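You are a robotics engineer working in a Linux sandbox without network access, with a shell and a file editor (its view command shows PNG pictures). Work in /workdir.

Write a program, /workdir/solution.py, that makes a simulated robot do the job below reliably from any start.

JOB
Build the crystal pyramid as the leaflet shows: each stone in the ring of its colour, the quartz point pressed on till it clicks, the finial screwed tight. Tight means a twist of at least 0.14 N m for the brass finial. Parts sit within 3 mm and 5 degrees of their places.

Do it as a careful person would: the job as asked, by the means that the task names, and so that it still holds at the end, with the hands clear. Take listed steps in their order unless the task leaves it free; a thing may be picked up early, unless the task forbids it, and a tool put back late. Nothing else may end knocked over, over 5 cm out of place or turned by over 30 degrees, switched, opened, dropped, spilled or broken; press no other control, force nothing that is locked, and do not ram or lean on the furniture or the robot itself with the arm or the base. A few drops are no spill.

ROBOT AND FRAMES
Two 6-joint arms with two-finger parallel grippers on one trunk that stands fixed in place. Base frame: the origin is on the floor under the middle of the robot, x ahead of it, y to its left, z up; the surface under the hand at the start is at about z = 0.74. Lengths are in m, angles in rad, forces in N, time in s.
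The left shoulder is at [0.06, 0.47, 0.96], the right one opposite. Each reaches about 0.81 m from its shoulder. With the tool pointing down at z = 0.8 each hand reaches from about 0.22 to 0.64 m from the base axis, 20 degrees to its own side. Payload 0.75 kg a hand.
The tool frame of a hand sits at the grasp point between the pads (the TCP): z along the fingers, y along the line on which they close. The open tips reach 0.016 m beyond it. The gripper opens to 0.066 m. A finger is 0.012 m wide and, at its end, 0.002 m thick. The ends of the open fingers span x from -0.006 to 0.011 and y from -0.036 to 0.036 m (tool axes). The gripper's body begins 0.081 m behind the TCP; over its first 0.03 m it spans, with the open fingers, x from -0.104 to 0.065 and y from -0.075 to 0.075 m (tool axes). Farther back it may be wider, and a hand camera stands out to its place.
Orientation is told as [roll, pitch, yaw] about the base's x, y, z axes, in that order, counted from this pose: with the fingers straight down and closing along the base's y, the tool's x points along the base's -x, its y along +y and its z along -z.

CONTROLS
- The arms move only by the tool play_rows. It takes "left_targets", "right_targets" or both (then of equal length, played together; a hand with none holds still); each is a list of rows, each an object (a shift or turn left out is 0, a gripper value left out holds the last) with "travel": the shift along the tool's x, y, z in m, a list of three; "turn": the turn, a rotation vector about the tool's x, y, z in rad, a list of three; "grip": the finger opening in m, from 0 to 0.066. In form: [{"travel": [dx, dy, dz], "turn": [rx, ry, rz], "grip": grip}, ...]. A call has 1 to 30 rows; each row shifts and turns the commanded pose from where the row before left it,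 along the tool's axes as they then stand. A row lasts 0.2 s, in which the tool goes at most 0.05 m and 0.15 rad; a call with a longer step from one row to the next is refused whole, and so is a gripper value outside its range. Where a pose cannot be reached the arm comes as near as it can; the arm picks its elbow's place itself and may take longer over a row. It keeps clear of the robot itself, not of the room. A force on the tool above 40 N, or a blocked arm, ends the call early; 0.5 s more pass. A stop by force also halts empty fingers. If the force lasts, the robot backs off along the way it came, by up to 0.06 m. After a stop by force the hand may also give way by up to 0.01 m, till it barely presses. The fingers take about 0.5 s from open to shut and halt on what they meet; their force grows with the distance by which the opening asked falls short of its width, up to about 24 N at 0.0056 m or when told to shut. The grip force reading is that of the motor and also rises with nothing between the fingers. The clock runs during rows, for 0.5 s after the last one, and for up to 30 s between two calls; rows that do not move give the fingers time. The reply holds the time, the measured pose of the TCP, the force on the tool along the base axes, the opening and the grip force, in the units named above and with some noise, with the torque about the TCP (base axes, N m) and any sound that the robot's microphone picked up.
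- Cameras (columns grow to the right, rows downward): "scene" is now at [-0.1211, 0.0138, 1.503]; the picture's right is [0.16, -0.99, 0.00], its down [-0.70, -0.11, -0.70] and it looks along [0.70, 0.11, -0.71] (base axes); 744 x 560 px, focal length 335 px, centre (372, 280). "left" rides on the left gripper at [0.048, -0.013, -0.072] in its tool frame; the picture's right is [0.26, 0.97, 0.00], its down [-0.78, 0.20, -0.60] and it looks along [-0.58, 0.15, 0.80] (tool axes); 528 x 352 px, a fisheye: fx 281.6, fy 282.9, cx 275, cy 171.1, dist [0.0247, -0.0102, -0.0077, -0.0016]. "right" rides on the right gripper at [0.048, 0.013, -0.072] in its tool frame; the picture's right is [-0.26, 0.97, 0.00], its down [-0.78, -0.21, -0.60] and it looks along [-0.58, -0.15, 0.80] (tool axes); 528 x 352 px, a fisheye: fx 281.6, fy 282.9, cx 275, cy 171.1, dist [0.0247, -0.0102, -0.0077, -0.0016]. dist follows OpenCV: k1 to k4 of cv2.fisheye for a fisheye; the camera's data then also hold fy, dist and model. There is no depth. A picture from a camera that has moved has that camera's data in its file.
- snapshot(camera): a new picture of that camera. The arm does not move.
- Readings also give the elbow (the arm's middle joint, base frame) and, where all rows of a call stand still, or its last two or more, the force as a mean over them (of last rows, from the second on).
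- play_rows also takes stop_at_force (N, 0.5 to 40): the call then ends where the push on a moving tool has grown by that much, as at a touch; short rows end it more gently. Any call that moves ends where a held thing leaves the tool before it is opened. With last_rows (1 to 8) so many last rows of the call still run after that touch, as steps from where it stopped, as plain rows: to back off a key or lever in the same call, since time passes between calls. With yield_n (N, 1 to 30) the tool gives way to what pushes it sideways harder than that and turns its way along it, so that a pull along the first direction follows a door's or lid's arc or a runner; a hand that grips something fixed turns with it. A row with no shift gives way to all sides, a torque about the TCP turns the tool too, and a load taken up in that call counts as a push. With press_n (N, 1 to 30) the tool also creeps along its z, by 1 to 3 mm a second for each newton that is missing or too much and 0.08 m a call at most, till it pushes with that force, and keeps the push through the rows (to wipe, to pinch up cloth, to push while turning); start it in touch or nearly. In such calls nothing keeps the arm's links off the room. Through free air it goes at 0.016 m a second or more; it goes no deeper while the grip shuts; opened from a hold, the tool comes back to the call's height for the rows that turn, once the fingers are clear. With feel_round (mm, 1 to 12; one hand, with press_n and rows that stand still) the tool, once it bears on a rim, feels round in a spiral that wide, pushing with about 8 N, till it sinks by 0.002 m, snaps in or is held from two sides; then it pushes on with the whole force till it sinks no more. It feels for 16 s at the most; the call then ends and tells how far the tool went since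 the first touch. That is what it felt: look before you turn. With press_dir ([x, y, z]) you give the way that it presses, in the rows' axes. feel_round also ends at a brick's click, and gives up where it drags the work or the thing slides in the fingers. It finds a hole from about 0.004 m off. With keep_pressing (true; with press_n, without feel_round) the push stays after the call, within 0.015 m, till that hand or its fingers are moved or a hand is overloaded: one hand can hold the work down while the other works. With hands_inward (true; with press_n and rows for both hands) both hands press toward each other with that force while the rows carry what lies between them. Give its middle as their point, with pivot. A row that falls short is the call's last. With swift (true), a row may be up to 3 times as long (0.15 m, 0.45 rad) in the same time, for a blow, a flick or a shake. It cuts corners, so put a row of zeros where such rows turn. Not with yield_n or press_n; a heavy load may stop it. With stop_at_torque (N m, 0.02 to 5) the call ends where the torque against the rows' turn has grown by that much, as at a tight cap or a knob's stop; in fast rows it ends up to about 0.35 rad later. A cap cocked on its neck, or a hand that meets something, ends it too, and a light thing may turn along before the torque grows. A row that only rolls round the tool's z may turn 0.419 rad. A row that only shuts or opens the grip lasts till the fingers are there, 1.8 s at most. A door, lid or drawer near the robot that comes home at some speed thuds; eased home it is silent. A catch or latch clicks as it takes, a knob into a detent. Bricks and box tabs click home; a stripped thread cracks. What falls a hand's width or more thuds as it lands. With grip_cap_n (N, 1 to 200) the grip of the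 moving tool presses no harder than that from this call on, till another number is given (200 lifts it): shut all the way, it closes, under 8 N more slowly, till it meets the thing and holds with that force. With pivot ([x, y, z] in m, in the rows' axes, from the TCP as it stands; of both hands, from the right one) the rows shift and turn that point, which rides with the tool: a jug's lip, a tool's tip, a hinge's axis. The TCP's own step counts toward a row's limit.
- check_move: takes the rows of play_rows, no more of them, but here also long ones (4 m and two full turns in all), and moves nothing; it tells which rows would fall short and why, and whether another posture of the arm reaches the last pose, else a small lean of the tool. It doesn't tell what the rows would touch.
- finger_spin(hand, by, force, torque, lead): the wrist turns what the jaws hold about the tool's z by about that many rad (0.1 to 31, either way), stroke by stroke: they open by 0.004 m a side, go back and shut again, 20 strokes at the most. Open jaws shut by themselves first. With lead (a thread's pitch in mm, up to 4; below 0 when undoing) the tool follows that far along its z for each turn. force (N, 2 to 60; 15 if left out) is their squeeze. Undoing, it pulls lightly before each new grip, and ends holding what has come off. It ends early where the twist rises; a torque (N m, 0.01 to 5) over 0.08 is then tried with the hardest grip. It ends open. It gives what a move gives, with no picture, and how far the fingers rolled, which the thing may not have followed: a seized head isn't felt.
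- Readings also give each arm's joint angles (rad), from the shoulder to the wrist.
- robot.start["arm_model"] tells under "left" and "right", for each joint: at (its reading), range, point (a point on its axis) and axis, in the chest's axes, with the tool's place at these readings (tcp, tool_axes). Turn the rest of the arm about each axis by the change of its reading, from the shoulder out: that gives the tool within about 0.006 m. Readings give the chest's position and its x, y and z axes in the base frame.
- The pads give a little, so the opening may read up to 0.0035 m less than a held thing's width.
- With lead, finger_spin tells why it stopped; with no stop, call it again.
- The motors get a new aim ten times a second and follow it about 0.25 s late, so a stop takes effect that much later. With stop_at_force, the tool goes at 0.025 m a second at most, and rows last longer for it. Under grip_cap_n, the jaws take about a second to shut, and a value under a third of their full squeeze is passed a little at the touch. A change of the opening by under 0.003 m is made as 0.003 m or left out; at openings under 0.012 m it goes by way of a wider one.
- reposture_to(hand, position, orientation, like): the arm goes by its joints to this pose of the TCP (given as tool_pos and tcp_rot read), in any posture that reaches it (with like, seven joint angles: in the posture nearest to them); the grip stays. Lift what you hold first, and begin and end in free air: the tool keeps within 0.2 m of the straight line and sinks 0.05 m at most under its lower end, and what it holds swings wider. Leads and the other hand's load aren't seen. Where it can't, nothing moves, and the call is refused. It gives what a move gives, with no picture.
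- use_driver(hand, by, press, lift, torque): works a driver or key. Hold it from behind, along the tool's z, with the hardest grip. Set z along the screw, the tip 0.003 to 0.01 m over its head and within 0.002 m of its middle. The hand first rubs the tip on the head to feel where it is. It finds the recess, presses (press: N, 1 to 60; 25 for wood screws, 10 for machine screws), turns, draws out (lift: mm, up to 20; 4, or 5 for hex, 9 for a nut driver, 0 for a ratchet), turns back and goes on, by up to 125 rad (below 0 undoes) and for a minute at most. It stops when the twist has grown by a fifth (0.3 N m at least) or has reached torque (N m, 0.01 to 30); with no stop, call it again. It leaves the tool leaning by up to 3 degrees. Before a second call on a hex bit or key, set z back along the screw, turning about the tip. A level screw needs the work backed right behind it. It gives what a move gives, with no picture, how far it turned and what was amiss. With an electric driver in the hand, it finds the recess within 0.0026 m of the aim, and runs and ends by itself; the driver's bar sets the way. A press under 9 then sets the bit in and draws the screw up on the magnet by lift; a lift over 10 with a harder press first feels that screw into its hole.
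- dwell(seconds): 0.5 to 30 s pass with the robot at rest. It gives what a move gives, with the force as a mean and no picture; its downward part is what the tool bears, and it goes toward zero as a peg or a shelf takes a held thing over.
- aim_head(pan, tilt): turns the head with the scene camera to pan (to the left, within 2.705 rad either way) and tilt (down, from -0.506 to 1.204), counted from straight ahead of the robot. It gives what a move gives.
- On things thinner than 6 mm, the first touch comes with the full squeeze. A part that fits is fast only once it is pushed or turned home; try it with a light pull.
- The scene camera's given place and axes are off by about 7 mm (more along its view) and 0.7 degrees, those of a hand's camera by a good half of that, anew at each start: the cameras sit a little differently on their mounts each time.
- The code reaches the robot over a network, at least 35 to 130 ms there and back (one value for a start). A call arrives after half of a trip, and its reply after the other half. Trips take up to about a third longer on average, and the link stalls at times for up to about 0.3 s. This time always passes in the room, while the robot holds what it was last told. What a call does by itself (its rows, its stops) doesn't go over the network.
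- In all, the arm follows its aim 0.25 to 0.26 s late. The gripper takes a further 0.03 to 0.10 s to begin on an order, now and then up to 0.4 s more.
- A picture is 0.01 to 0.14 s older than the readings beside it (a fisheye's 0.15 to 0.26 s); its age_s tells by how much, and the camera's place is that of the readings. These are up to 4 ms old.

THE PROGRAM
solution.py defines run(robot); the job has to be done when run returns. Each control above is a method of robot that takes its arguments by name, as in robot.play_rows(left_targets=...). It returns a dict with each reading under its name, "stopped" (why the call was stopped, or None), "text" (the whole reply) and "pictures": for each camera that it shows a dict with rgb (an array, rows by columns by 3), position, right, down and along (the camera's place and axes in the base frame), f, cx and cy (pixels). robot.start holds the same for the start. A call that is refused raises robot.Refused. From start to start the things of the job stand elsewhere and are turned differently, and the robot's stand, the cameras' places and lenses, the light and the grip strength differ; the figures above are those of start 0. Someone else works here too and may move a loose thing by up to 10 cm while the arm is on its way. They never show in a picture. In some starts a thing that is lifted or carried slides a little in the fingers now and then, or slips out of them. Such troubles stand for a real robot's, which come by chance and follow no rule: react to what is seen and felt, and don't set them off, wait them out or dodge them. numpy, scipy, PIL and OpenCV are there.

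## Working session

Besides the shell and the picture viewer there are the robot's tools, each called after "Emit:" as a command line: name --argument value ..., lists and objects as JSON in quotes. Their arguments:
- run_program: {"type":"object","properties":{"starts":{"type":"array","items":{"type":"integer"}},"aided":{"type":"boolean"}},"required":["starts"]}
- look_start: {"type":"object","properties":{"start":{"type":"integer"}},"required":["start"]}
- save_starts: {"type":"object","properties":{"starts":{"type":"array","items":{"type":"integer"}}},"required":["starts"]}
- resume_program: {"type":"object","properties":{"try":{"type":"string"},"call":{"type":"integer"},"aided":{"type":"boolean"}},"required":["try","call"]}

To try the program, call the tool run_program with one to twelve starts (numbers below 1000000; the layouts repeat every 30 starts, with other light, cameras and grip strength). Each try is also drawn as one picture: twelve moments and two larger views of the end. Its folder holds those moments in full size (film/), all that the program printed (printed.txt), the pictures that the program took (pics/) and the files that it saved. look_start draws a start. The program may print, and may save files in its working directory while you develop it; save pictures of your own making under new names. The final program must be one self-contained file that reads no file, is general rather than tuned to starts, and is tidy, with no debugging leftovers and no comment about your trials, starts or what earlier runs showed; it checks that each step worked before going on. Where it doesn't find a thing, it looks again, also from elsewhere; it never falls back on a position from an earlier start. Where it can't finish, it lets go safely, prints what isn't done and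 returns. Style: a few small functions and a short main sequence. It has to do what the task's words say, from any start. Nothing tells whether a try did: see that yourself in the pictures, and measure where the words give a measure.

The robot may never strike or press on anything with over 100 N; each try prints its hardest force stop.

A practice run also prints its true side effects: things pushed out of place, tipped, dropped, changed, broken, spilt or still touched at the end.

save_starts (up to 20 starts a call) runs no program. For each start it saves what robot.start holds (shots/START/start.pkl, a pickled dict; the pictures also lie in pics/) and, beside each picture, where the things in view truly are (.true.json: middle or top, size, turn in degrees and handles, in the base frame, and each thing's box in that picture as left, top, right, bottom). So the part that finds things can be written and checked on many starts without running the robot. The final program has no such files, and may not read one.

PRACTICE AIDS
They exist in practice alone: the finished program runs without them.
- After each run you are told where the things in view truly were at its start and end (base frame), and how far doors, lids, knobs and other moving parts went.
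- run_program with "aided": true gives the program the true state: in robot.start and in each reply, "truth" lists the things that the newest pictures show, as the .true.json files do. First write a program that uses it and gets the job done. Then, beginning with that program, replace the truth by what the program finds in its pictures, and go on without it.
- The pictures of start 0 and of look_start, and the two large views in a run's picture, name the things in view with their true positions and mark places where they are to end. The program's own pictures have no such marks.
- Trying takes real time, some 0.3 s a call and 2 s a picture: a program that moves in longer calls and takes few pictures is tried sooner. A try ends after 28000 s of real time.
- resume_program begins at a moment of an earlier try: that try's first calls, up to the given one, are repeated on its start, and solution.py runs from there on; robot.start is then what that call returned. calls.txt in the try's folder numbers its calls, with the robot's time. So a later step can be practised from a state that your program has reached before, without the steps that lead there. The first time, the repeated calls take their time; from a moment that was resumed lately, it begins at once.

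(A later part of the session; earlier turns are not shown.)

```bash
cd /workdir && cat src/k_job.py; cat dev/trace.py dev/build.py; cat dev/m.sh
```

```text
# ---------------------------------------------------------------------------------------------- the job

def calibrate(bench, arms, count):
    """Shows the plinth to each hand's camera from several sides, and works out the arms' errors. Gives the pictures."""
    taken = []
    for arm in arms:
        views = most_unlike(arm, clear_views(bench, arm, carry(bench.plinth.pose, CENTRE * MM), (0.915, 0.98)), count)
        pictures = [look_from(bench, arm, view) for view in views]
        if arm.mat is None:
            arm.mount = arm.lens = find_mount(arm, pictures)
            arm.mat = mat_colour(pictures)
            for picture in pictures:
                picture.mount = arm.mount
                picture.classify(arm.mat)
        taken += [(arm, picture) for picture in pictures]
    bench.plinth_poses.append(bench.plinth.pose)
    unused = list(taken)
    for _ in range(3):
        for arm, picture in list(unused):
            picture.pose = arm.pose_at(picture.joints) @ arm.lens
            pose, quality, information = find_plinth(picture, bench.plinth.pose, bench.things(bench.plinth))
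            if quality > 0.65:
                bench.sightings.append((arm, picture.joints, len(bench.plinth_poses) - 1, inv(picture.pose) @ pose, information))
                unused.remove((arm, picture))
        bench.put(bench.plinth, solve_offsets(bench.arms, bench.sightings, bench.plinth_poses)[-1])
    for arm, picture in taken:
        picture.pose = arm.pose_at(picture.joints) @ arm.lens
    return [picture for _, picture in taken]


def get_bearings(bench):
    """Calibrates the arms and the head on the plinth, and finds everything on the table."""
    plinth, rack = bench.plinth, bench.rack
    for arm in bench.arms:
        arm.reposture(arm.joints_for(arm.rest_pose()))
    bench.robot.aim_head(pan=0.05, tilt=0.9)
    head = bench.head_picture()
    rough = bench.search(plinth, [head], plinth.stances)[0][1]
    bench.put(plinth, rough)
    bench.map_table([head])
    pictures = calibrate(bench, bench.arms[::-1], 7)
    bench.head_error = plinth.pose @ inv(fit([head], PLINTH, rough, [0.01] * 5 + [0.02], radii=(3, 2, 2))[0]) @ bench.head_error
    pictures += look_around(bench)
    rack.pose = upright(bench.search(rack, pictures, rack.stances, shape=FULL_RACK)[0][1])
    for part, slot in zip([part for part in bench.parts if part.shape in RACKED], RACK_SLOTS):
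        part.pose = rack.pose @ frame(np.array(slot) * MM)
    for part in sorted(bench.parts, key=lambda part: (part.order > 4, part.shape in (DISC, QUARTZ))):
        if part.pose is None:
            evidence, pose = bench.search(part, pictures, part.stances)[0]
            part.pose = upright(pose) if evidence > 0.15 else None
    bench.map_table(pictures)


def inspect(bench, parts):
    """Looks at the plinth from several sides, and checks how some parts sit on it. Gives the pictures."""
    pictures = look_at(bench, bench.plinth, 3)
    if not pictures:
        raise Trouble('there is no clear view of the plinth')
    bench.spot(bench.plinth, pictures)
    for part in parts:
        bench.check_seat(part, pictures)
    return pictures


def look_for(bench, part, pictures):
    """Searches everywhere for a part that has gone, standing or lying, and looks closely at the likeliest places."""
    if part.shunned:
        inspect(bench, [part])
    if part.pose is not None:
        return
    stances = part.stances + part.lying(np.linspace(0, 2 * np.pi, 48, endpoint=False))
    guesses = bench.search(part, pictures, stances) + bench.search_build(part, pictures)
    guesses += [bench.weigh(part, pictures, part.last_rest)] if part.last_rest is not None else []
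    for _, guess in best_first(guesses)[:4]:
        part.pose = guess
        evidence, pose = bench.either_way(part, look_at(bench, part, 2) or pictures, guess)
        if evidence > 0.35:
            part.pose = rested(part, pose)
            return
    part.pose = None


def take_stock(bench):
    """Looks the table over, finds again whatever is no longer where it was, and takes off what has fallen on the plinth."""
    pictures = look_around(bench)
    bench.spot(bench.plinth, pictures)
    close = inspect(bench, [])
    for part in bench.loose():
        evidence, pose = bench.weigh(part, pictures + close, part.pose)
        part.last_rest, part.pose = part.pose, part.pose if evidence > 0.25 and norm(pose[:3, 3] - part.pose[:3, 3]) < 0.008 else None
    for part in bench.parts[::-1]:
        if part in bench.exposed():
            bench.check_seat(part, close)
        if part.pose is None:
            look_for(bench, part, pictures + close)
        if part in bench.fallen() and Planner(bench, part, TOLL).ferrying().arm:
            ferry(bench, part)
            return take_stock(bench)


def draw_plinth_near(bench):
    """Clears a way and slides the plinth to where the left arm reaches all over it."""
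    arm, plinth = bench.arms[0], bench.plinth
    planner = Planner(bench, plinth, TOLL)
    plan = planner.sliding(arm) if norm(plinth.pose[:2, 3] - bench.berth) > 0.03 else NO_PLAN
    if plan.arm and norm(plan.goal[-1][:2, 3] - plinth.pose[:2, 3]) > 0.02:
        route = plan.goal
        clear_way(planner, plan, route[3:])
        pick(bench, arm, plinth, plan.grasp)
        arm.steer([step for before, after in zip(route, route[1:]) for step in between(before @ inv(arm.hold), after @ inv(arm.hold), 0.008)])
        bench.put(plinth, plinth.pose)
        let_go(bench, arm)
        calibrate(bench, [arm], 6)
    bench.berth = plinth.pose[:2, 3]


def bring(bench, part):
    """Gets a part within reach, and seats it. Gives the arm that holds it and the arm that watches it."""
    draw_plinth_near(bench)
    ideal = Planner(bench, part).seating(ideal=True)
    for patience in (4.5, 6, 8, 50):
        plan = Planner(bench, part).seating()
        if plan.cost < ideal.cost + patience:
            lift(bench, plan, part)
            return plan.arm, insert(bench, plan.arm, plan.goal)
        ferry(bench, part)
    raise Trouble(f'the {part.name} cannot be brought to its place')


def straighten(bench, part):
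    """Takes hold of a seated part again, and sets it straight. Gives the arm that holds it and the arm that watches it."""
    _, arm, grasp, _ = Planner(bench, part).seating()
    if arm is None:
        raise Trouble(f'the {part.name} cannot be gripped again')
    pick(bench, arm, part, grasp)
    home = bench.plinth.pose @ part.seat @ inv(arm.hold)
    arm.steer(between(arm.pose, raised(home, arm.pose[2, 3] - home[2, 3]), 0.0015))
    return arm, arm


def fit_part(bench, part):
    """Seats a part, makes it fast, and checks how it sits. What is left of a lean after two more tries is put up with."""
    for tries in range(3):
        if part.pose is None:
            raise Trouble(f'the {part.name} is not to be seen')
        arm, watcher = straighten(bench, part) if part.seated else bring(bench, part)
        part.fast = part.fast or (click_home(arm) if part.shape is QUARTZ else screw_tight(bench, arm))
        let_go(bench, arm)
        picture = watcher.picture()
        bench.spot_plinth(picture)
        bench.check_seat(part, [picture])
        if part.fitted or (tries == 2 and part.seated and part.fast):
            part.fitted = True
            return
    raise Trouble(f'the {part.name} does not sit right')


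def fit_parts(bench, count):
    """Sees to it that the first so many parts are fitted, in the leaflet's order."""
    for part in bench.parts[:count]:
        if not part.fitted:
            fit_part(bench, part)


def persist(bench, step, *details):
    """Does a step; after a trouble it frees the hands, takes stock and tries again."""
    for attempt in range(10):
        try:
            if attempt and bench.rack.pose is not None:
                for arm in bench.arms:
                    put_aside(bench, arm)
                take_stock(bench)
            return step(bench, *details)
        except (Trouble, bench.robot.Refused) as trouble:
            print(f'Trouble: {trouble}.')
    raise Trouble('too many tries have failed')


def build(bench):
    """Fits one part after the other; before the frames go on and at the end, the work is looked over and mended."""
    for count in range(1, len(bench.parts) + 1):
        persist(bench, fit_parts, count)
        if count == len(bench.parts) or bench.parts[count].shape is TIE:
            persist(bench, inspect, bench.exposed())
            persist(bench, fit_parts, count)


def run(robot):
    bench = Bench(robot)
    with contextlib.suppress(Trouble):
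        persist(bench, get_bearings)
        build(bench)
    for step, arm in itertools.product((put_aside, park), bench.arms):
        with contextlib.suppress(Trouble, robot.Refused):
            step(bench, arm)
    amiss = [part.name for part in bench.parts if not part.fitted]
    print(f'Not done: {", ".join(amiss)}.' if amiss else 'The pyramid is built.')


# ---- development tracing (not part of the final program)
import pickle as _pk, time as _tm, traceback as _tb
np.set_printoptions(suppress=True, linewidth=250, precision=1)
_D = {'n': 0, 't': 0, 'depth': 0, 'pic': 0, 'bench': None}
def note(*a):
    with open('notes.txt', 'a') as f: print('%4d %5.0f' % (_D['n'], _D['t']), ' ' * _D['depth'], *[round(float(x), 2) if isinstance(x, (float, np.floating)) else x for x in a], file=f)
def keep(*a):
    with open('keep.pkl', 'ab') as f: _pk.dump(a, f)
class _Log:
    def __init__(s, robot):
        s._r, s.start, s.Refused = robot, robot.start, robot.Refused
        s._put('start', {}, robot.start)
    def _put(s, name, kw, o):
        d = {k: v for k, v in o.items() if k != 'pictures'}; _D['t'] = d.get('t', _D['t'])
        with open('log.pkl', 'ab') as f: _pk.dump((_D['n'], name, kw, d), f)
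    def __getattr__(s, name):
        def call(**kw):
            try: o = getattr(s._r, name)(**kw)
            except s.Refused as e: note('REFUSED', name, e); raise
            _D['n'] += 1; s._put(name, kw, o)
            odd = {k: v for k, v in o.items() if not k.startswith(('left_', 'right_', 'chest', 'head pan')) and k not in ('t', 'text', 'pictures', 'truth') and v and 'joints allow' not in k and 'changed by as much' not in str(v) and 'it sank' not in str(v)}
            opts = {k: v for k, v in kw.items() if k in ('press_n', 'feel_round', 'stop_at_force', 'stop_at_torque')}
            if odd and name != 'snapshot': note('>', name, opts, odd)
            return o
        return call
def _short(x):
    if isinstance(x, (Part, Arm)): return x.name
    if isinstance(x, Plan): return 'plan(%.1f %s %s)' % (x.cost, x.arm and x.arm.name, None if x.grasp is None else round(np.degrees(np.arcsin(-x.grasp[2, 0]))))
    if isinstance(x, np.ndarray) and x.shape == (4, 4): return str(np.round(x[:3, 3] * 1e3).astype(int))
    if isinstance(x, (bool, str)): return str(x)
    return ''
def _wrap(name):
    f = globals()[name]
    def g(*a, **k):
        quiet = False
        if not quiet: note(name, *[s for s in map(_short, a) if s], _short(a[2].pose) if name == 'pick' else '')
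        _D['depth'] += 1
        try: r = f(*a, **k)
        except Trouble as e:
            if not hasattr(e, 'told'): note('TROUBLE', e); e.told = 1
            raise
        finally: _D['depth'] -= 1
        if quiet: note(name, _short(r))
        return r
    globals()[name] = g
for _n in TRACED:
    if _n in globals(): _wrap(_n)
_NAMES = {id(v): k for k, v in list(globals().items()) if isinstance(v, Shape)}; _NAMES.update({id(v): k for k, v in STONE.items()})
_fit, _picture, _plumb, _grip, _binit, _search, _check_seat, _solve = fit, Arm.picture, Arm.plumb, Arm.grip, Bench.__init__, Bench.search, Bench.check_seat, solve_offsets
def fit(pictures, shape, pose, spread, others=(), *a, **k):
    r = _fit(pictures, shape, pose, spread, others, *a, **k); p = pictures[0]
    if len(pictures) <= 3 and hasattr(p, 'number') and id(shape) in _NAMES:
        for p in pictures: keep('fit', getattr(p, 'number', 0), _NAMES[id(shape)], pose, r[0], r[1], p.pose, [(_NAMES.get(id(o.shape)), o.pose) for o in others], spread)
        if getattr(p, 'number', 0) >= _D['pic'] - 1: note('fit', '#%d' % p.number, _NAMES[id(shape)], 'q%.2f' % r[1], 'c%.2f' % colour_match(pictures, shape, r[0], others), screw(inv(pose) @ r[0]) * 1e3)
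    return r
def _pic(s):
    p = _picture(s); _D['pic'] += 1; p.number = _D['pic']; keep('pic', p.number, _D['n'], s.side, p.pose, s.mount, s.opening, s.mat, s.joints); return p
def _z(s): return (s.load.pose[2, 3] - TABLE) * 1e3 if s.load else ((s.pose @ PAD)[2, 3] - TABLE) * 1e3
def _pl(s, goal, step=0.02, **k):
    r = _plumb(s, goal, step, **k); miss = (s.pose @ PAD - goal @ PAD)[:3, 3] * 1e3
    keep('plumb', _D['n'], s.side, goal, s.pose, step, k, r)
    if k: note('touch', 'MET' if r else '', miss, 'z', _z(s), np.array(s.reply[s.name + '_ft_force']))
    return r
def _pressing(name):
    f = getattr(Arm, name)
    def g(s, *a, **k):
        before = s.pose; r = f(s, *a, **k)
        note('pressed' if name != 'roll' else 'rolled', name, a, r or '', (s.pose - before)[:3, 3] * 1e3, 'z', _z(s), np.array(s.reply[s.name + '_ft_force']), 'j6 %.2f T %.2f gf %.0f' % (s.joints[5], s.reply[s.name + '_torque'][2], s.reply[s.name + '_gripper_force']), s.heard); return r
    setattr(Arm, name, g)
for _n in ('feel', 'push', 'roll'): _pressing(_n)
def _gr(s, o, *a, **k):
    r = _grip(s, o, *a, **k)
    if o == 0: note('grip', s.opening * 1e3)
    return r
def _bi(s, robot): _binit(s, robot); _D['bench'] = s
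def _se(s, thing, *a, **k):
    r = _search(s, thing, *a, **k); note('search', thing.name, k.get('level', ''), *['%.2f@%s%s' % (e, _short(p), '' if p[2, 2] > 0.7 else 'L') for e, p in r]); return r
def _ins(s, part, *a):
    _check_seat(s, part, *a)
    note('check_seat', part.name, 'FITTED' if part.fitted else 'SEATED' if part.seated else 'NONE' if part.pose is None else 'LOOSE', '' if part.pose is None else screw(inv(s.plinth.pose @ part.seat) @ part.pose) * 1e3)
_near = Bench.near_seat
def _ns(s, part, seat, pictures, *a):
    r = _near(s, part, seat, pictures, *a)
    if a and r is not None: note('gap', (r[2, 3] - (s.plinth.pose @ part.seat)[2, 3]) * 1e3)
    return r
Bench.near_seat = _ns
def solve_offsets(arms, sightings, plinths):
    r = _solve(arms, sightings, plinths); E = np.array([screw(inv(a.pose_at(j) @ a.lens @ seen) @ r[k]) for a, j, k, seen, _ in sightings]) * 1e3
    note('solved', len(sightings), 'rms', np.sqrt((E ** 2).mean(0)), 'lens', np.array([norm((a.lens - a.mount)[:3, 3]) * 1e3 for a in arms])); return r
Arm.picture, Arm.plumb, Arm.grip, Bench.__init__, Bench.search, Bench.check_seat = _pic, _pl, _gr, _bi, _se, _ins
def _plan_note(name):
    f = getattr(Planner, name)
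    def g(s, *a, **k):
        r = f(s, *a, **k); note(name, s.part.name, 'ideal' if k else '', _short(r)); return r
    setattr(Planner, name, g)
for _n in ('seating', 'resting', 'sliding'): _plan_note(_n)
def _state():
    b = _D['bench']
    return dict(bench={k: v for k, v in b.__dict__.items() if k not in ('robot', 'arms', 'plinth', 'rack', 'parts', 'sightings', 'roof')},
                arms=[{k: v for k, v in a.__dict__.items() if k not in ('robot', 'reply', 'load')} for a in b.arms],
                parts=[{k: v for k, v in p.__dict__.items() if k in ('pose', 'last_rest', 'shunned', 'fitted', 'fast', 'seated')} for p in [b.plinth, b.rack] + b.parts],
                sightings=[(s[0].side, *s[1:]) for s in b.sightings])
def _checkpoint(name):
    f = globals()[name]
    def g(*a, **k): keep('state', _D['n'], name, _short(a[-1]), _state()); return f(*a, **k)
    globals()[name] = g
for _n in ('fit_part', 'take_stock'): _checkpoint(_n)
_run = run
def run(robot):
    try: _run(_Log(robot))
    except Exception: note(_tb.format_exc()); print(_tb.format_exc()[-300:])
    keep('state', _D['n'], 'end', '', _state()); note('END cpu', _tm.process_time())
import sys,glob
TRACED="\nTRACED = 'get_bearings calibrate look_around fit_part ferry pick set_down insert take_stock look_for put_aside post_watcher screw_tight click_home inspect straighten check_landing wring'.split()\n"
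def source(): return ''.join(open(f).read() for f in sorted(glob.glob('/workdir/src/*.py')))
def traced(extra=''): return source()+extra+TRACED+open('/workdir/dev/trace.py').read()
if __name__=='__main__':
    open('/workdir/solution.py','w').write((source() if sys.argv[1:]==['final'] else traced(''.join(open(f).read() for f in sys.argv[1:]))).rstrip()+'\n')
#!/bin/bash
# compact notes: dev/m.sh RUN_startS from to [lines]
N=4000 dev/n.sh $1 $2 $3 | grep -v "put_aside\|stops so far" | awk '/fit #/{k=$4" "$5; if(k!=p){c=0}; p=k; c++; if(c>'${C:-1}') next} {print}' | cut -c1-${W:-140} | tail -${4:-25}
```

```bash
cd /workdir && ls runs/019_start163 && ls runs/019_start163/pics | head -5 && head -c 1500 runs/019_start163/calls.txt && echo && sed -n 200,203p runs/019_start163/calls.txt | cut -c1-600; cat runs/019_start163/pics/010*.json | head -c 900; echo; grep -h "END cpu" runs/019_*/notes.txt; du -sh runs; df -h /workdir | tail -1
```

```text
calls.txt
film
film.png
keep.pkl
log.pkl
notes.txt
pics
printed.txt
solution.py
000_left.json
000_left.png
000_right.json
000_right.png
000_scene.json
1 1.8 s reposture_to
2 3.6 s reposture_to
3 4.7 s aim_head
4 4.8 s snapshot
5 12.1 s play_rows
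6 12.2 s snapshot
7 15.8 s play_rows
8 15.9 s snapshot
9 19.3 s play_rows
10 19.4 s snapshot
11 22.4 s play_rows
12 22.5 s snapshot
13 25.6 s play_rows
14 25.6 s snapshot
15 28.6 s play_rows
16 28.7 s snapshot
17 32.3 s play_rows
18 32.4 s snapshot
19 39.5 s play_rows
20 45.0 s play_rows
21 45.0 s snapshot
22 50.1 s play_rows
23 50.1 s snapshot
24 53.4 s play_rows
25 53.5 s snapshot
26 57.1 s play_rows
27 57.2 s snapshot
28 60.2 s play_rows
29 60.3 s snapshot
30 63.9 s play_rows
31 64.0 s snapshot
32 67.0 s play_rows
33 67.1 s snapshot
34 79.7 s play_rows
35 82.9 s play_rows
36 83.0 s snapshot
37 88.6 s play_rows
38 88.6 s snapshot
39 91.4 s play_rows
40 91.5 s snapshot
41 94.9 s play_rows
42 95.0 s snapshot
43 99.6 s play_rows
44 105.1 s play_rows
45 105.2 s snapshot
46 110.8 s play_rows
47 110.9 s snapshot
48 113.5 s play_rows
49 113.6 s snapshot
50 116.2 s play_rows
51 116.3 s snapshot
52 119.7 s play_rows
53 119.8 s snapshot
54 154.2 s play_rows
55 155.2 s play_rows
56 156.2 s play_rows
57 156.2 s snapshot
58 157.7 s play_rows
59 158.9 s play_rows
60 160.9 s play_rows
61 162.1 s play_rows
62 162.9 s play_rows
63 163.9 s play_rows
64 166.1 s play_rows
65 167.7 s play_rows
66 174.3 s play_rows
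67 175.9 s play_rows
68 176.9 s play_rows
69 178.3 s play_rows
70 178.3 s snapshot
71 180.2 s play_rows
72 181.7 s play_rows
73 182.7 s play_rows
74 184.5 s play_rows
75 185.3 s play_rows
76
200 402.6 s snapshot
201 404.9 s play_rows
202 405.9 s play_rows
203 407.8 s play_rows

1145  2643  END cpu 479.53
 490  1237  END cpu 275.11
1007  1986  END cpu 243.26
1816  3756  END cpu 531.16
 741  1445  END cpu 211.67
1577  3469  END cpu 500.45
 880  1694  END cpu 217.38
 207   432  END cpu 87.04
 884  1726  END cpu 264.76
1142  2319  END cpu 337.37
 973  1827  END cpu 235.2
1005  2055  END cpu 309.24
3.6G	runs
/dev/vda        252G  5.4G   76G   7% /cat: 'runs/019_start163/pics/010*.json': No such file or directory
```

```bash
cd /workdir && cat dev/slips.py; cat dev/pv.py; cat dev/S.py; cat dev/restore.py; cat dev/sub.py
```

```text
import sys; sys.path.insert(0,'/workdir/dev')
from S import *
import re
for d in sorted(sum([glob.glob('/workdir/runs/%s_start*'%r) for r in sys.argv[1:]],[])):
    L={l[0]:l for l in readlog(d)}; lines=open(d+'/notes.txt').read().split('\n'); pick=None; gf=[]
    for l in lines:
        w=l.split()
        if len(w)>3 and w[2]=='pick': pick=(int(w[0]),w[3],' '.join(x for x in w[4:6] if not x.startswith('[')))
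        if len(w)>3 and w[2]=='grip' and pick: g=int(w[0]); gf.append(L[g][3][pick[1]+'_gripper_force'])
        if 'slipped out' in l and 'TROUBLE' in l:
            n=int(w[0]); a=pick[1]; o=L[n][3]; rows=L[n][2].get(a+'_targets',[]); m=re.search(r'row (\d+)',o['stopped'] or '')
            k=int(m.group(1)) if m else -1
            sp=[round(norm(r['travel'])*1e3) for r in rows]
            print(d[-12:],pick[2][:14].ljust(14),a[0],'calls',n-g,'dt %.1f'%(o['t']-L[g][3]['t']),'row',k,'/',len(rows),sp[max(k-3,0):k+1],'w',[round(L[j][3][a+'_width']*1e3,1) for j in range(g,n+1) if a+'_width' in L[j][3]][:6],'gf %.0f'%L[g][3][a+'_gripper_force'],'z %.0f'%(o[a+'_tool_pos'][2]*1e3-740))
    print(d[-12:],'picks',len(gf),'grip force %.1f'%np.median(gf))
"""pv.py run numbers... : draws traced fits on the hand pictures"""
import sys; sys.path.insert(0,'/workdir/dev')
from S import *
SH={k:v for k,v in globals().items() if isinstance(v,Shape)}; SH.update(STONE)
def pics_of(d):
    K=kept(d); files=sorted(f for f in glob.glob(d+'/pics/*.png') if 'scene' not in f and not f.split('/')[-1].startswith('000'))
    files.sort(key=lambda f:int(f.split('/')[-1].split('_')[0]))
    P={k[1]:k for k in K if k[0]=='pic'}; F={}
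    for k in K:
        if k[0]=='fit': F.setdefault(k[1],[]).append(k)
    return files,P,F,K
def getpic(files,P,n,classify=True):
    _,num,call,side,pose,mount,opening,mat,joints=P[n]; p=Picture(loadpic(files[n-1]),pose,mount,opening); p.joints=joints; p.side=side
    if mat is not None and classify: p.classify(mat)
    return p
if __name__=='__main__':
    d='/workdir/runs/'+sys.argv[1]; files,P,F,K=pics_of(d); ims=[]; opts=dict(a.split('=') for a in sys.argv[2:] if '=' in a)
    sc=float(opts.get('s',1.5)); box=int(opts.get('box',0))
    for n in [int(a) for a in sys.argv[2:] if '=' not in a]:
        p=getpic(files,P,n,False); last={}
        for f in F.get(n,[]):
            if f[2] not in last or f[5]>last[f[2]][5]-0.02: last[f[2]]=f
            p.pose=f[6]
        items=[(SH[k],f[4]) for k,f in last.items() if not(box and k=='PLINTH' and len(last)>1)]
        im=draw(p,[] if 'raw' in opts and not box else items,box or None,sc,gamma=float(opts.get('g',0.8))); cv2.putText(im,str(n),(5,18),0,0.6,(0,255,255),2); ims.append(im)
    grid(ims,'/tmp/v.png',int(opts.get('c',2)))
import glob as _g, pickle, json, sys, time
for _f in sorted(_g.glob('/workdir/src/*.py')): exec(compile(open(_f).read(),_f,'exec'))
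np.set_printoptions(precision=2,suppress=True,linewidth=200)
glob=_g
def loadpic(f):
    f=f[:-4] if f.endswith('.png') else f
    p=json.load(open(f+'.json')); p['rgb']=cv2.imread(f+'.png')[...,::-1].copy(); return p
def campose(p):
    T=np.eye(4); T[:3,:3]=Rotation.from_matrix(np.array([p['right'],p['down'],p['along']]).T).as_matrix(); T[:3,3]=p['position']; return T
def draw(pic,items,box=None,scale=3,others=(),gamma=1):
    im=cv2.resize((255*(pic.rgb[...,::-1]/255.)**gamma).astype('u1'),None,fx=scale,fy=scale,interpolation=cv2.INTER_CUBIC); allp=[]
    for shape,pose in items:
        P,uv,nr,b=outline(pic,shape,pose,others); allp.append(uv)
        for (u,v),k in zip((uv+.5)*scale-.5,b): cv2.circle(im,(int(round(u)),int(round(v))),0 if scale<3 else 1,(255,255,0) if k else (0,255,0),-1)
    if box:
        uv=np.concatenate(allp); c=(uv.min(0)+uv.max(0))/2*scale if len(uv) else np.array([0.,0]); im=cv2.getRectSubPix(im,(box,box),tuple(np.round(c)))
    return im
def grid(ims,out,cols=4):
    h=max(i.shape[0] for i in ims); w=max(i.shape[1] for i in ims); M=np.zeros((-(-len(ims)//cols)*h,cols*w,3),'u1')
    for k,im in enumerate(ims): M[k//cols*h:k//cols*h+im.shape[0],k%cols*w:k%cols*w+im.shape[1]]=im
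    cv2.imwrite(out,M)
def readlog(d):
    out=[]
    with open(d+'/log.pkl','rb') as f:
        while True:
            try: out.append(pickle.load(f))
            except EOFError: return out
def kept(d):
    out=[]
    with open(d+'/keep.pkl','rb') as f:
        while True:
            try: out.append(pickle.load(f))
            except EOFError: return out
import sys; sys.path.insert(0,'/workdir/dev')
from S import *
import dry
def restore(d,call):
    K=[k for k in kept(d) if k[0]=='state']; k=[k for k in K if k[1]<=call][-1]; st=k[4]; print(k[1:4])
    r=dry.R(); r.start=readlog(d)[0][3]; b=Bench(r); b.__dict__.update(st['bench'])
    for a,x in zip(b.arms,st['arms']): a.__dict__.update(x)
    for p,x in zip([b.plinth,b.rack]+b.parts,st['parts']):
        p.__dict__.update(x)
        if 'seated' not in x: p.seated=p.fitted
    return b
if __name__=='__main__':
    b=restore('/workdir/runs/015_start92',454)
    p=[p for p in b.parts if not p.fitted][0]; print(p.name, inv(b.plinth.pose)@p.pose*1e3, b.plinth.pose[:3,3])
    P=Planner(b,p); arm=b.arms[0]; sp=P.space(arm,SPARE_TO_TAKE)
    names=['clutter']+[t.name for t in b.things(p)]+['table']
    for extra,grip in P.grips(arm):
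        best=[]
        for t in turns(24):
            pose=p.pose@t@grip
            if abs(pose[2,1])>0.35 or pose[2,2]>-0.5: continue
            g=sp.gaps_on_the_way(pose); best.append((round(g.min()*1e3,1),names[g.argmin()],round(arm.slack(pose),2)))
        print(round(np.degrees(np.arcsin(-grip[2,0]))),round(extra,1),best)
    dry.topview(b,out='/tmp/v.png')
def sub(f,a,b):
    f='/workdir/src/'+f if '/' not in f else f
    s=open(f).read(); assert s.count(a)==1,(f,a,s.count(a)); open(f,'w').write(s.replace(a,b))
```

```bash
cd /workdir && python3 dev/slips.py 017 018 019 | cut -c1-170
```

```text
017_start123 picks 40 grip force 33.0
017_start124 picks 12 grip force 33.0
017_start126 picks 37 grip force 24.0
017_start127 picks 10 grip force 22.1
017_start128 picks 38 grip force 21.0
017_start130 picks 35 grip force 33.0
017_start131 picks 37 grip force 28.9
017_start132 picks 33 grip force 33.1
017_start134 picks 35 grip force 32.9
017_start135 pink stone     l calls 3 dt 5.8 row 5 / 11 [24, 30, 35, 36] w [18.3, 18.3, 18.3, 0.0] gf 30 z 113
017_start135 green stone    l calls 5 dt 10.5 row 5 / 6 [16, 13, 8, 3] w [18.3, 18.3, 18.3, 18.3, 18.3, 0.0] gf 30 z 91
017_start135 picks 37 grip force 30.1
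017_start137 picks 34 grip force 31.0
017_start138 picks 36 grip force 30.9
018_start124 purple stone   l calls 3 dt 9.6 row 20 / 30 [7, 7, 8, 8] w [18.3, 18.3, 18.3, 0.0] gf 33 z 171
018_start124 picks 40 grip force 33.1
018_start127 tie frame      r calls 2 dt 3.5 row 4 / 11 [19, 18, 17, 16] w [17.7, 16.3, 0.0] gf 22 z 99
018_start127 tie frame      r calls 2 dt 3.7 row 4 / 19 [20, 20, 19, 19] w [17.5, 16.4, 0.0] gf 22 z 103
018_start127 tie frame      r calls 2 dt 3.5 row 4 / 11 [19, 19, 17, 16] w [17.5, 16.3, 0.0] gf 22 z 96
018_start127 tie frame      r calls 2 dt 3.7 row 5 / 11 [18, 17, 16, 14] w [17.3, 16.1, 0.0] gf 22 z 119
018_start127 tie frame      r calls 5 dt 11.3 row 2 / 2 [8, 3] w [17.8, 17.7, 17.7, 17.7, 17.8, 0.0] gf 22 z 204
018_start127 picks 25 grip force 22.1
018_start139 purple stone   l calls 3 dt 6.8 row 7 / 18 [12, 14, 14, 15] w [18.5, 18.5, 18.5, 0.0] gf 33 z 176
018_start139 pyramid frame  l calls 3 dt 9.4 row 16 / 16 [12, 7, 3] w [16.8, 16.2, 16.2, 0.0] gf 33 z 207
018_start139 picks 26 grip force 33.0
018_start141 picks 33 grip force 33.0
018_start142 picks 33 grip force 32.1
018_start143 picks 38 grip force 30.0
018_start145 picks 34 grip force 33.0
018_start146 picks 33 grip force 27.9
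018_start147 green stone    l calls 5 dt 12.2 row 5 / 5 [14, 9, 3] w [18.2, 18.2, 18.2, 18.2, 18.2, 0.0] gf 33 z 102
018_start147 pyramid frame  r calls 6 dt 15.1 row 4 / 4 [16, 11, 4] w [17.1, 17.1, 17.1, 17.1, 17.1, 17.1] gf 33 z 106
018_start147 pyramid frame  l calls 2 dt 4.7 row 9 / 9 [9, 5, 2] w [17.1, 17.1, 0.0] gf 33 z 205
018_start147 picks 40 grip force 33.0
018_start149 tie frame      l calls 5 dt 16.5 row 11 / 30 [5, 5, 4, 4] w [16.8, 15.8, 15.8, 15.8, 15.8, 0.0] gf 33 z 186
018_start149 tie frame      l calls 5 dt 16.5 row 13 / 18 [21, 19, 17, 14] w [17.6, 17.6, 17.6, 17.6, 17.6, 0.0] gf 33 z 166
018_start149 picks 39 grip force 33.0
018_start154 pink stone     l calls 23 dt 37.2 row 12 / 12 [1, 1, 0] w [18.4, 18.4, 18.4, 18.4, 18.4, 18.4] gf 28 z 74
018_start154 finial         l calls 16 dt 13.3 row 1 / 1 [0] w [26.0, 26.0, 26.0, 26.0, 26.0, 25.6] gf 28 z 204
018_start154 picks 41 grip force 28.1
018_start157 picks 35 grip force 33.0
019_start127 purple stone   l calls 5 dt 10.9 row 6 / 6 [11, 7, 2] w [18.7, 18.7, 18.7, 18.7, 18.7, 0.0] gf 22 z 98
019_start127 picks 19 grip force 22.1
019_start139 picks 9 grip force 32.9
019_start149 tie frame      l calls 11 dt 20.3 row 3 / 3 [4, 5, 2] w [17.6, 17.5, 17.5, 17.5, 17.5, 17.5] gf 33 z 102
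019_start149 picks 38 grip force 33.1
019_start159 tie frame      r calls 2 dt 3.4 row 4 / 7 [18, 16, 13, 10] w [17.5, 17.5, 0.0] gf 32 z 90
019_start159 finial         r calls 1 dt 1.9 row 8 / 8 [2, 1, 0] w [25.7, 0.0] gf 32 z 48
019_start159 pyramid frame  l calls 2 dt 4.8 row 9 / 10 [11, 8, 5, 2] w [17.1, 17.1, 0.0] gf 33 z 222
019_start159 picks 49 grip force 33.0
019_start163 picks 32 grip force 31.1
019_start166 purple stone   l calls 5 dt 12.2 row 5 / 6 [14, 11, 7, 2] w [18.3, 18.3, 18.3, 18.3, 18.3, 0.0] gf 33 z 105
019_start166 tie frame      r calls 2 dt 3.7 row 4 / 10 [20, 19, 17, 15] w [17.6, 17.6, 0.0] gf 32 z 107
019_start166 tie frame      r calls 2 dt 4.7 row 10 / 10 [8, 5, 2] w [17.8, 17.8, 0.0] gf 33 z 160
019_start166 picks 29 grip force 32.9
019_start170 picks 38 grip force 26.0
019_start178 plinth         l calls 2 dt 8.3 row 3 / 19 [7, 7, 7, 7] w [21.3, 21.5, 0.0] gf 22 z 39
019_start178 picks 6 grip force 22.0
019_start180 picks 36 grip force 33.0
019_start181 tie frame      r calls 2 dt 2.9 row 1 / 10 [21, 19] w [17.5, 18.4, 0.0] gf 33 z 43
019_start181 tie frame      r calls 3 dt 8.9 row 15 / 18 [36, 31, 26, 19] w [17.7, 17.5, 17.5, 0.0] gf 34 z 155
019_start181 picks 40 grip force 33.0
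019_start182 finial         l calls 13 dt 10.7 row 1 / 1 [0] w [25.2, 25.6, 25.6, 25.6, 25.6, 25.6] gf 27 z 205
019_start182 picks 40 grip force 27.0
019_start185 picks 38 grip force 24.1
```

```bash
cd /workdir && cat dev/ties.py | head -30; python3 dev/ties.py 017 018 019 | cut -c1-190 | grep -v "^018_start127" | head -90
```

```text
import sys; sys.path.insert(0,'/workdir/dev')
from S import *
import re
for d in sorted(sum([glob.glob('/workdir/runs/%s_start*'%r) for r in sys.argv[1:]],[])):
    L={l[0]:l for l in readlog(d)}; lines=open(d+'/notes.txt').read().split('\n'); K=kept(d); PL={k[1]:k for k in K if k[0]=='plumb'}
    for i,l in enumerate(lines):
        w=l.split()
        if len(w)>4 and w[2]=='pick' and w[4]=='tie':
            a=w[3]; g=None; out=''; z=''; fits=[]; tie=None
            for m in lines[i+1:]:
                v=m.split()
                if len(v)<3: break
                if v[2]=='touch' and g is None: z=m.split(' z ')[1].split()[0]; last=int(v[0]); miss=re.search(r'\[(.*?)\]',m).group(1)
                if v[2]=='grip' and g is None: g=int(v[0])
                if 'TROUBLE' in m: out=m.split('TROUBLE')[1][-22:]; e=int(v[0]); break
                if v[2] in('pick','check_seat') and g: out=' '.join(v[2:6]); e=int(v[0]); break
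            if g is None: continue
            goal=PL[last][3]; pose=PL[last][4]
            ws=[round(L[j][3][a+'_width']*1e3,1) for j in range(g,e+1) if a+'_width' in L[j][3]]; ws=[x for x in ws if x<20]
            print(d[-12:].replace('start',''),a[0],'gf%.0f'%L[g][3][a+'_gripper_force'],'tilt %5.1f lean %5.1f'%(np.degrees(pose[2,0]),np.degrees(pose[2,1])),'z',z[:3],'miss',' '.join(miss.split()),'w',ws[:3],ws[-1:],out)
017_123 r gf33 tilt  11.1 lean  10.8 z 6.9 miss -0.3 -1. 0.4 w [16.6, 16.4, 16.4] [16.3] check_seat tie frame LOOSE
017_123 l gf33 tilt  -0.4 lean -12.2 z 61. miss 0.5 -0.2 0.4 w [18.5, 18.5, 18.5] [18.5] check_seat tie frame FITTED
017_126 r gf24 tilt   0.2 lean  10.7 z 8.3 miss 0.5 0.5 2.6 w [17.8, 17.7, 17.7] [17.8] check_seat tie frame SEATED
017_126 l gf24 tilt  -0.1 lean -10.6 z 64. miss -0.4 -1. -0.4 w [18.1, 18.1] [18.1] check_seat tie frame SEATED
017_126 l gf24 tilt  11.0 lean  10.7 z 63. miss -0.5 0.8 -0.5 w [19.0, 19.0] [19.0] check_seat tie frame FITTED
017_128 r gf21 tilt   0.0 lean   5.5 z 5.8 miss -0.5 -0. 0.1 w [17.7, 17.7, 17.7] [17.7] pick left tie frame
017_128 l gf21 tilt   0.0 lean  10.7 z 6.3 miss 1. -0.8 1.3 w [18.0, 17.9, 17.9] [17.9] check_seat tie frame FITTED
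017_130 r gf33 tilt  -0.4 lean -10.4 z 6.3 miss 0.6 0.9 1.7 w [17.8, 17.8, 17.8] [17.7] check_seat tie frame FITTED
017_131 r gf29 tilt  -0.1 lean -10.7 z 7.8 miss 1.2 0.5 2.6 w [17.8, 17.8, 17.8] [17.8] check_seat tie frame SEATED
017_131 l gf29 tilt  -1.0 lean -10.2 z 65. miss 0. 0.5 0.3 w [] [] check_seat tie frame SEATED
017_131 l gf29 tilt  -0.7 lean  10.4 z 63. miss -1.7 0.8 -0.9 w [18.5, 18.5] [18.5] check_seat tie frame FITTED
017_132 r gf33 tilt  11.5 lean  10.2 z 8.6 miss -1.5 0.4 2.7 w [17.3, 15.6, 15.6] [15.6] check_seat tie frame FITTED
017_134 r gf33 tilt   0.1 lean  10.4 z 9.7 miss 0.1 -1.5 4.1 w [17.5, 17.5, 17.5] [17.5] check_seat tie frame LOOSE
017_134 l gf33 tilt   0.1 lean -11.8 z 62. miss 0. -0.4 0.2 w [18.4, 18.1, 18.1] [18.1] check_seat tie frame FITTED
017_135 r gf30 tilt  11.4 lean  10.4 z 8.3 miss -0.5 0.3 2.8 w [17.4, 15.8, 15.8] [15.5] check_seat tie frame FITTED
017_137 r gf31 tilt  -0.1 lean -10.6 z 6.7 miss -0.1 0.9 1.2 w [17.8, 17.6, 17.6] [17.6] check_seat tie frame FITTED
017_138 r gf31 tilt  -0.1 lean -11.0 z 8.1 miss 1.1 -0.6 2.9 w [17.6, 17.6, 17.6] [17.6] check_seat tie frame FITTED
018_124 r gf33 tilt  11.5 lean  10.0 z 7.8 miss -0.8 -0.3 1.3 w [16.7, 16.1, 16.1] [16.1] check_seat tie frame FITTED
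018_127 r gf22 tilt -11.3 lean -10.3 z 7.3 miss -1.3 0.4 3.6 w [17.7, 16.3, 0.0] [0.0] ped out of the fingers
018_127 r gf22 tilt -11.4 lean  10.3 z 7.5 miss 0.3 -0.3 4.8 w [17.5, 16.4, 0.0] [0.0] ped out of the fingers
018_127 r gf22 tilt  11.0 lean  10.6 z 6.2 miss 1.5 0.5 2.1 w [17.5, 16.3, 0.0] [0.0] ped out of the fingers
018_127 r gf22 tilt -11.1 lean -10.6 z 7.2 miss 0.6 0. 2.7 w [17.3, 16.1, 0.0] [0.0] ped out of the fingers
018_127 r gf22 tilt  -0.4 lean -10.2 z 5.7 miss -1.7 -1.1 2.3 w [17.8, 17.7, 17.7] [0.0] ped out of the fingers
018_139 r gf33 tilt  -0.1 lean  11.0 z 9.1 miss 2.2 0.7 3.2 w [17.8, 17.5, 17.5] [17.5] check_seat tie frame FITTED
018_141 r gf33 tilt   0.3 lean  10.3 z 8.0 miss -1.1 -1. 2.3 w [17.8, 17.5, 17.5] [17.5] check_seat tie frame FITTED
018_142 r gf32 tilt  -0.1 lean  10.8 z 8.2 miss 1.1 0.7 2.8 w [17.8, 17.6, 17.6] [17.6] check_seat tie frame FITTED
018_143 r gf30 tilt  -0.3 lean  10.6 z 6.4 miss -0.2 0.6 0.9 w [17.9, 17.5, 17.5] [17.5] check_seat tie frame FITTED
018_145 r gf33 tilt   0.2 lean -10.5 z 7.3 miss 0.2 -1.4 2. w [17.5, 17.5, 17.5] [17.5] check_seat tie frame FITTED
018_146 r gf28 tilt   0.1 lean -10.3 z 8.0 miss -1.1 0.9 2.6 w [17.7, 17.7, 17.7] [17.7] check_seat tie frame FITTED
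018_147 r gf33 tilt  11.3 lean  10.6 z 7.4 miss -0.1 1.6 2.1 w [17.3, 15.8, 15.8] [15.8] check_seat tie frame LOOSE
018_147 l gf33 tilt  -0.4 lean -11.7 z 62. miss -0.1 -0.1 -0.9 w [18.2, 18.2, 18.2] [18.2] check_seat tie frame FITTED
018_149 r gf34 tilt -11.7 lean  10.8 z 8.5 miss 2.8 0.3 3.3 w [17.6, 17.5, 16.5] [16.1] pick left tie frame
018_149 l gf33 tilt  11.4 lean  10.1 z 10. miss -1.1 1.5 3.6 w [16.8, 15.8, 15.8] [0.0] ped out of the fingers
018_149 l gf33 tilt  -6.8 lean  -9.6 z 31. miss 0.1 0.5 0.8 w [17.9, 17.9, 18.3] [17.4] th is not where it was
018_149 l gf33 tilt  -0.1 lean  10.4 z 8.3 miss -0.5 0.2 2.2 w [17.6, 17.6, 17.6] [0.0] ped out of the fingers
018_149 l gf33 tilt   2.9 lean  14.0 z 21. miss 0.7 -1.1 0.9 w [18.5, 18.3, 18.3] [18.3] check_seat tie frame FITTED
018_154 r gf28 tilt  11.1 lean  10.7 z 10. miss 1.2 -0.1 3.6 w [17.2, 15.6, 15.6] [15.6] check_seat tie frame FITTED
018_157 r gf33 tilt   0.0 lean  10.3 z 6.3 miss -0.4 0.1 1.1 w [17.4, 17.4, 17.4] [17.4] check_seat tie frame FITTED
018_157 r gf33 tilt  -1.2 lean -10.6 z 64. miss 0.2 -0.1 -1.2 w [18.3, 18.3] [18.3] check_seat tie frame SEATED
018_157 l gf33 tilt  11.4 lean  11.6 z 64. miss -0.3 -0.2 0.7 w [18.3, 18.3] [18.3] check_seat tie frame FITTED
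019_149 r gf33 tilt -10.9 lean  10.3 z 7.3 miss -1.2 0.3 2.6 w [17.5, 16.7, 16.7] [16.2] pick left tie frame
019_149 l gf33 tilt  -0.3 lean  10.0 z 8.4 miss -0.8 1.5 1.4 w [17.6, 17.5, 17.5] [0.0] ped out of the fingers
019_149 l gf33 tilt   3.5 lean  -9.7 z 69. miss -1.6 -0.7 -2.5 w [18.3, 18.3, 18.3] [18.3] check_seat short post FITTED
019_149 l gf33 tilt   0.0 lean -10.6 z 8.7 miss -0.2 -0.2 2.7 w [17.8, 17.6, 17.6] [17.6] check_seat tie frame FITTED
019_159 r gf32 tilt   0.1 lean   5.9 z 5.8 miss 0. 0.6 0.3 w [17.5, 17.5, 0.0] [0.0] ped out of the fingers
019_159 r gf33 tilt  -0.2 lean -10.8 z 6.4 miss 0.5 1.1 2.2 w [17.6, 17.6, 17.6] [17.6] pick left tie frame
019_159 l gf33 tilt   0.4 lean  10.6 z 9.2 miss 0.4 0.3 3.6 w [17.5, 17.5, 17.5] [17.5] check_seat tie frame FITTED
019_163 r gf31 tilt   0.1 lean -10.7 z 6.6 miss 0.3 -0.5 1.3 w [17.6, 17.6, 17.6] [17.6] check_seat tie frame FITTED
019_166 r gf32 tilt   0.0 lean -10.4 z 7.6 miss -0.1 0.2 1.3 w [17.6, 17.6, 0.0] [0.0] ped out of the fingers
019_166 r gf33 tilt   0.1 lean  10.5 z 7.2 miss 0.6 -0.4 1.5 w [17.8, 17.8, 0.0] [0.0] ped out of the fingers
019_166 r gf33 tilt   0.3 lean -10.8 z 7.6 miss -0. 0.8 1.2 w [17.6, 17.6, 17.6] [17.6] check_seat tie frame FITTED
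019_170 r gf26 tilt   0.0 lean   5.6 z 5.0 miss -0.2 0.4 -0.7 w [17.7, 17.5, 17.5] [17.7] pick left tie frame
019_170 l gf26 tilt  -0.1 lean  10.5 z 8.0 miss -0.4 0.4 1.3 w [17.5, 17.5, 17.5] [17.5] check_seat tie frame SEATED
019_170 l gf26 tilt  -0.2 lean -10.3 z 64. miss -1.4 -1.1 -0.8 w [18.2] [18.2] check_seat tie frame FITTED
019_180 r gf33 tilt  -0.0 lean  10.5 z 8.5 miss 0.6 -1.1 2.9 w [17.6, 17.6, 17.6] [17.6] check_seat tie frame FITTED
019_181 r gf33 tilt  -0.0 lean  10.6 z 7.7 miss 0.6 1.3 2.2 w [17.5, 18.4, 0.0] [0.0] ped out of the fingers
019_181 r gf34 tilt  -0.0 lean -10.8 z 7.8 miss 1.4 -1.5 1.2 w [17.7, 17.5, 17.5] [0.0] ped out of the fingers
019_181 r gf33 tilt   6.9 lean   5.9 z 25. miss -1.9 0.7 -0.6 w [17.9, 17.9, 17.9] [17.9] check_seat short post FITTED
019_181 r gf33 tilt  -0.2 lean  10.3 z 7.4 miss 0.8 -0.4 1.4 w [17.7, 17.7, 17.7] [17.7] check_seat tie frame FITTED
019_182 r gf27 tilt   0.3 lean  -6.0 z 5.5 miss 1.8 0.6 0.4 w [17.2, 17.2, 17.2] [17.6] pick left tie frame
019_182 l gf27 tilt  -0.3 lean  10.5 z 6.4 miss 0.3 -0. 1.1 w [17.6, 17.6, 17.6] [17.6] check_seat tie frame FITTED
019_185 r gf24 tilt  -0.5 lean -10.5 z 7.6 miss 1. 2. 1.7 w [18.1, 18.1, 17.9] [18.1] check_seat tie frame FITTED
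```

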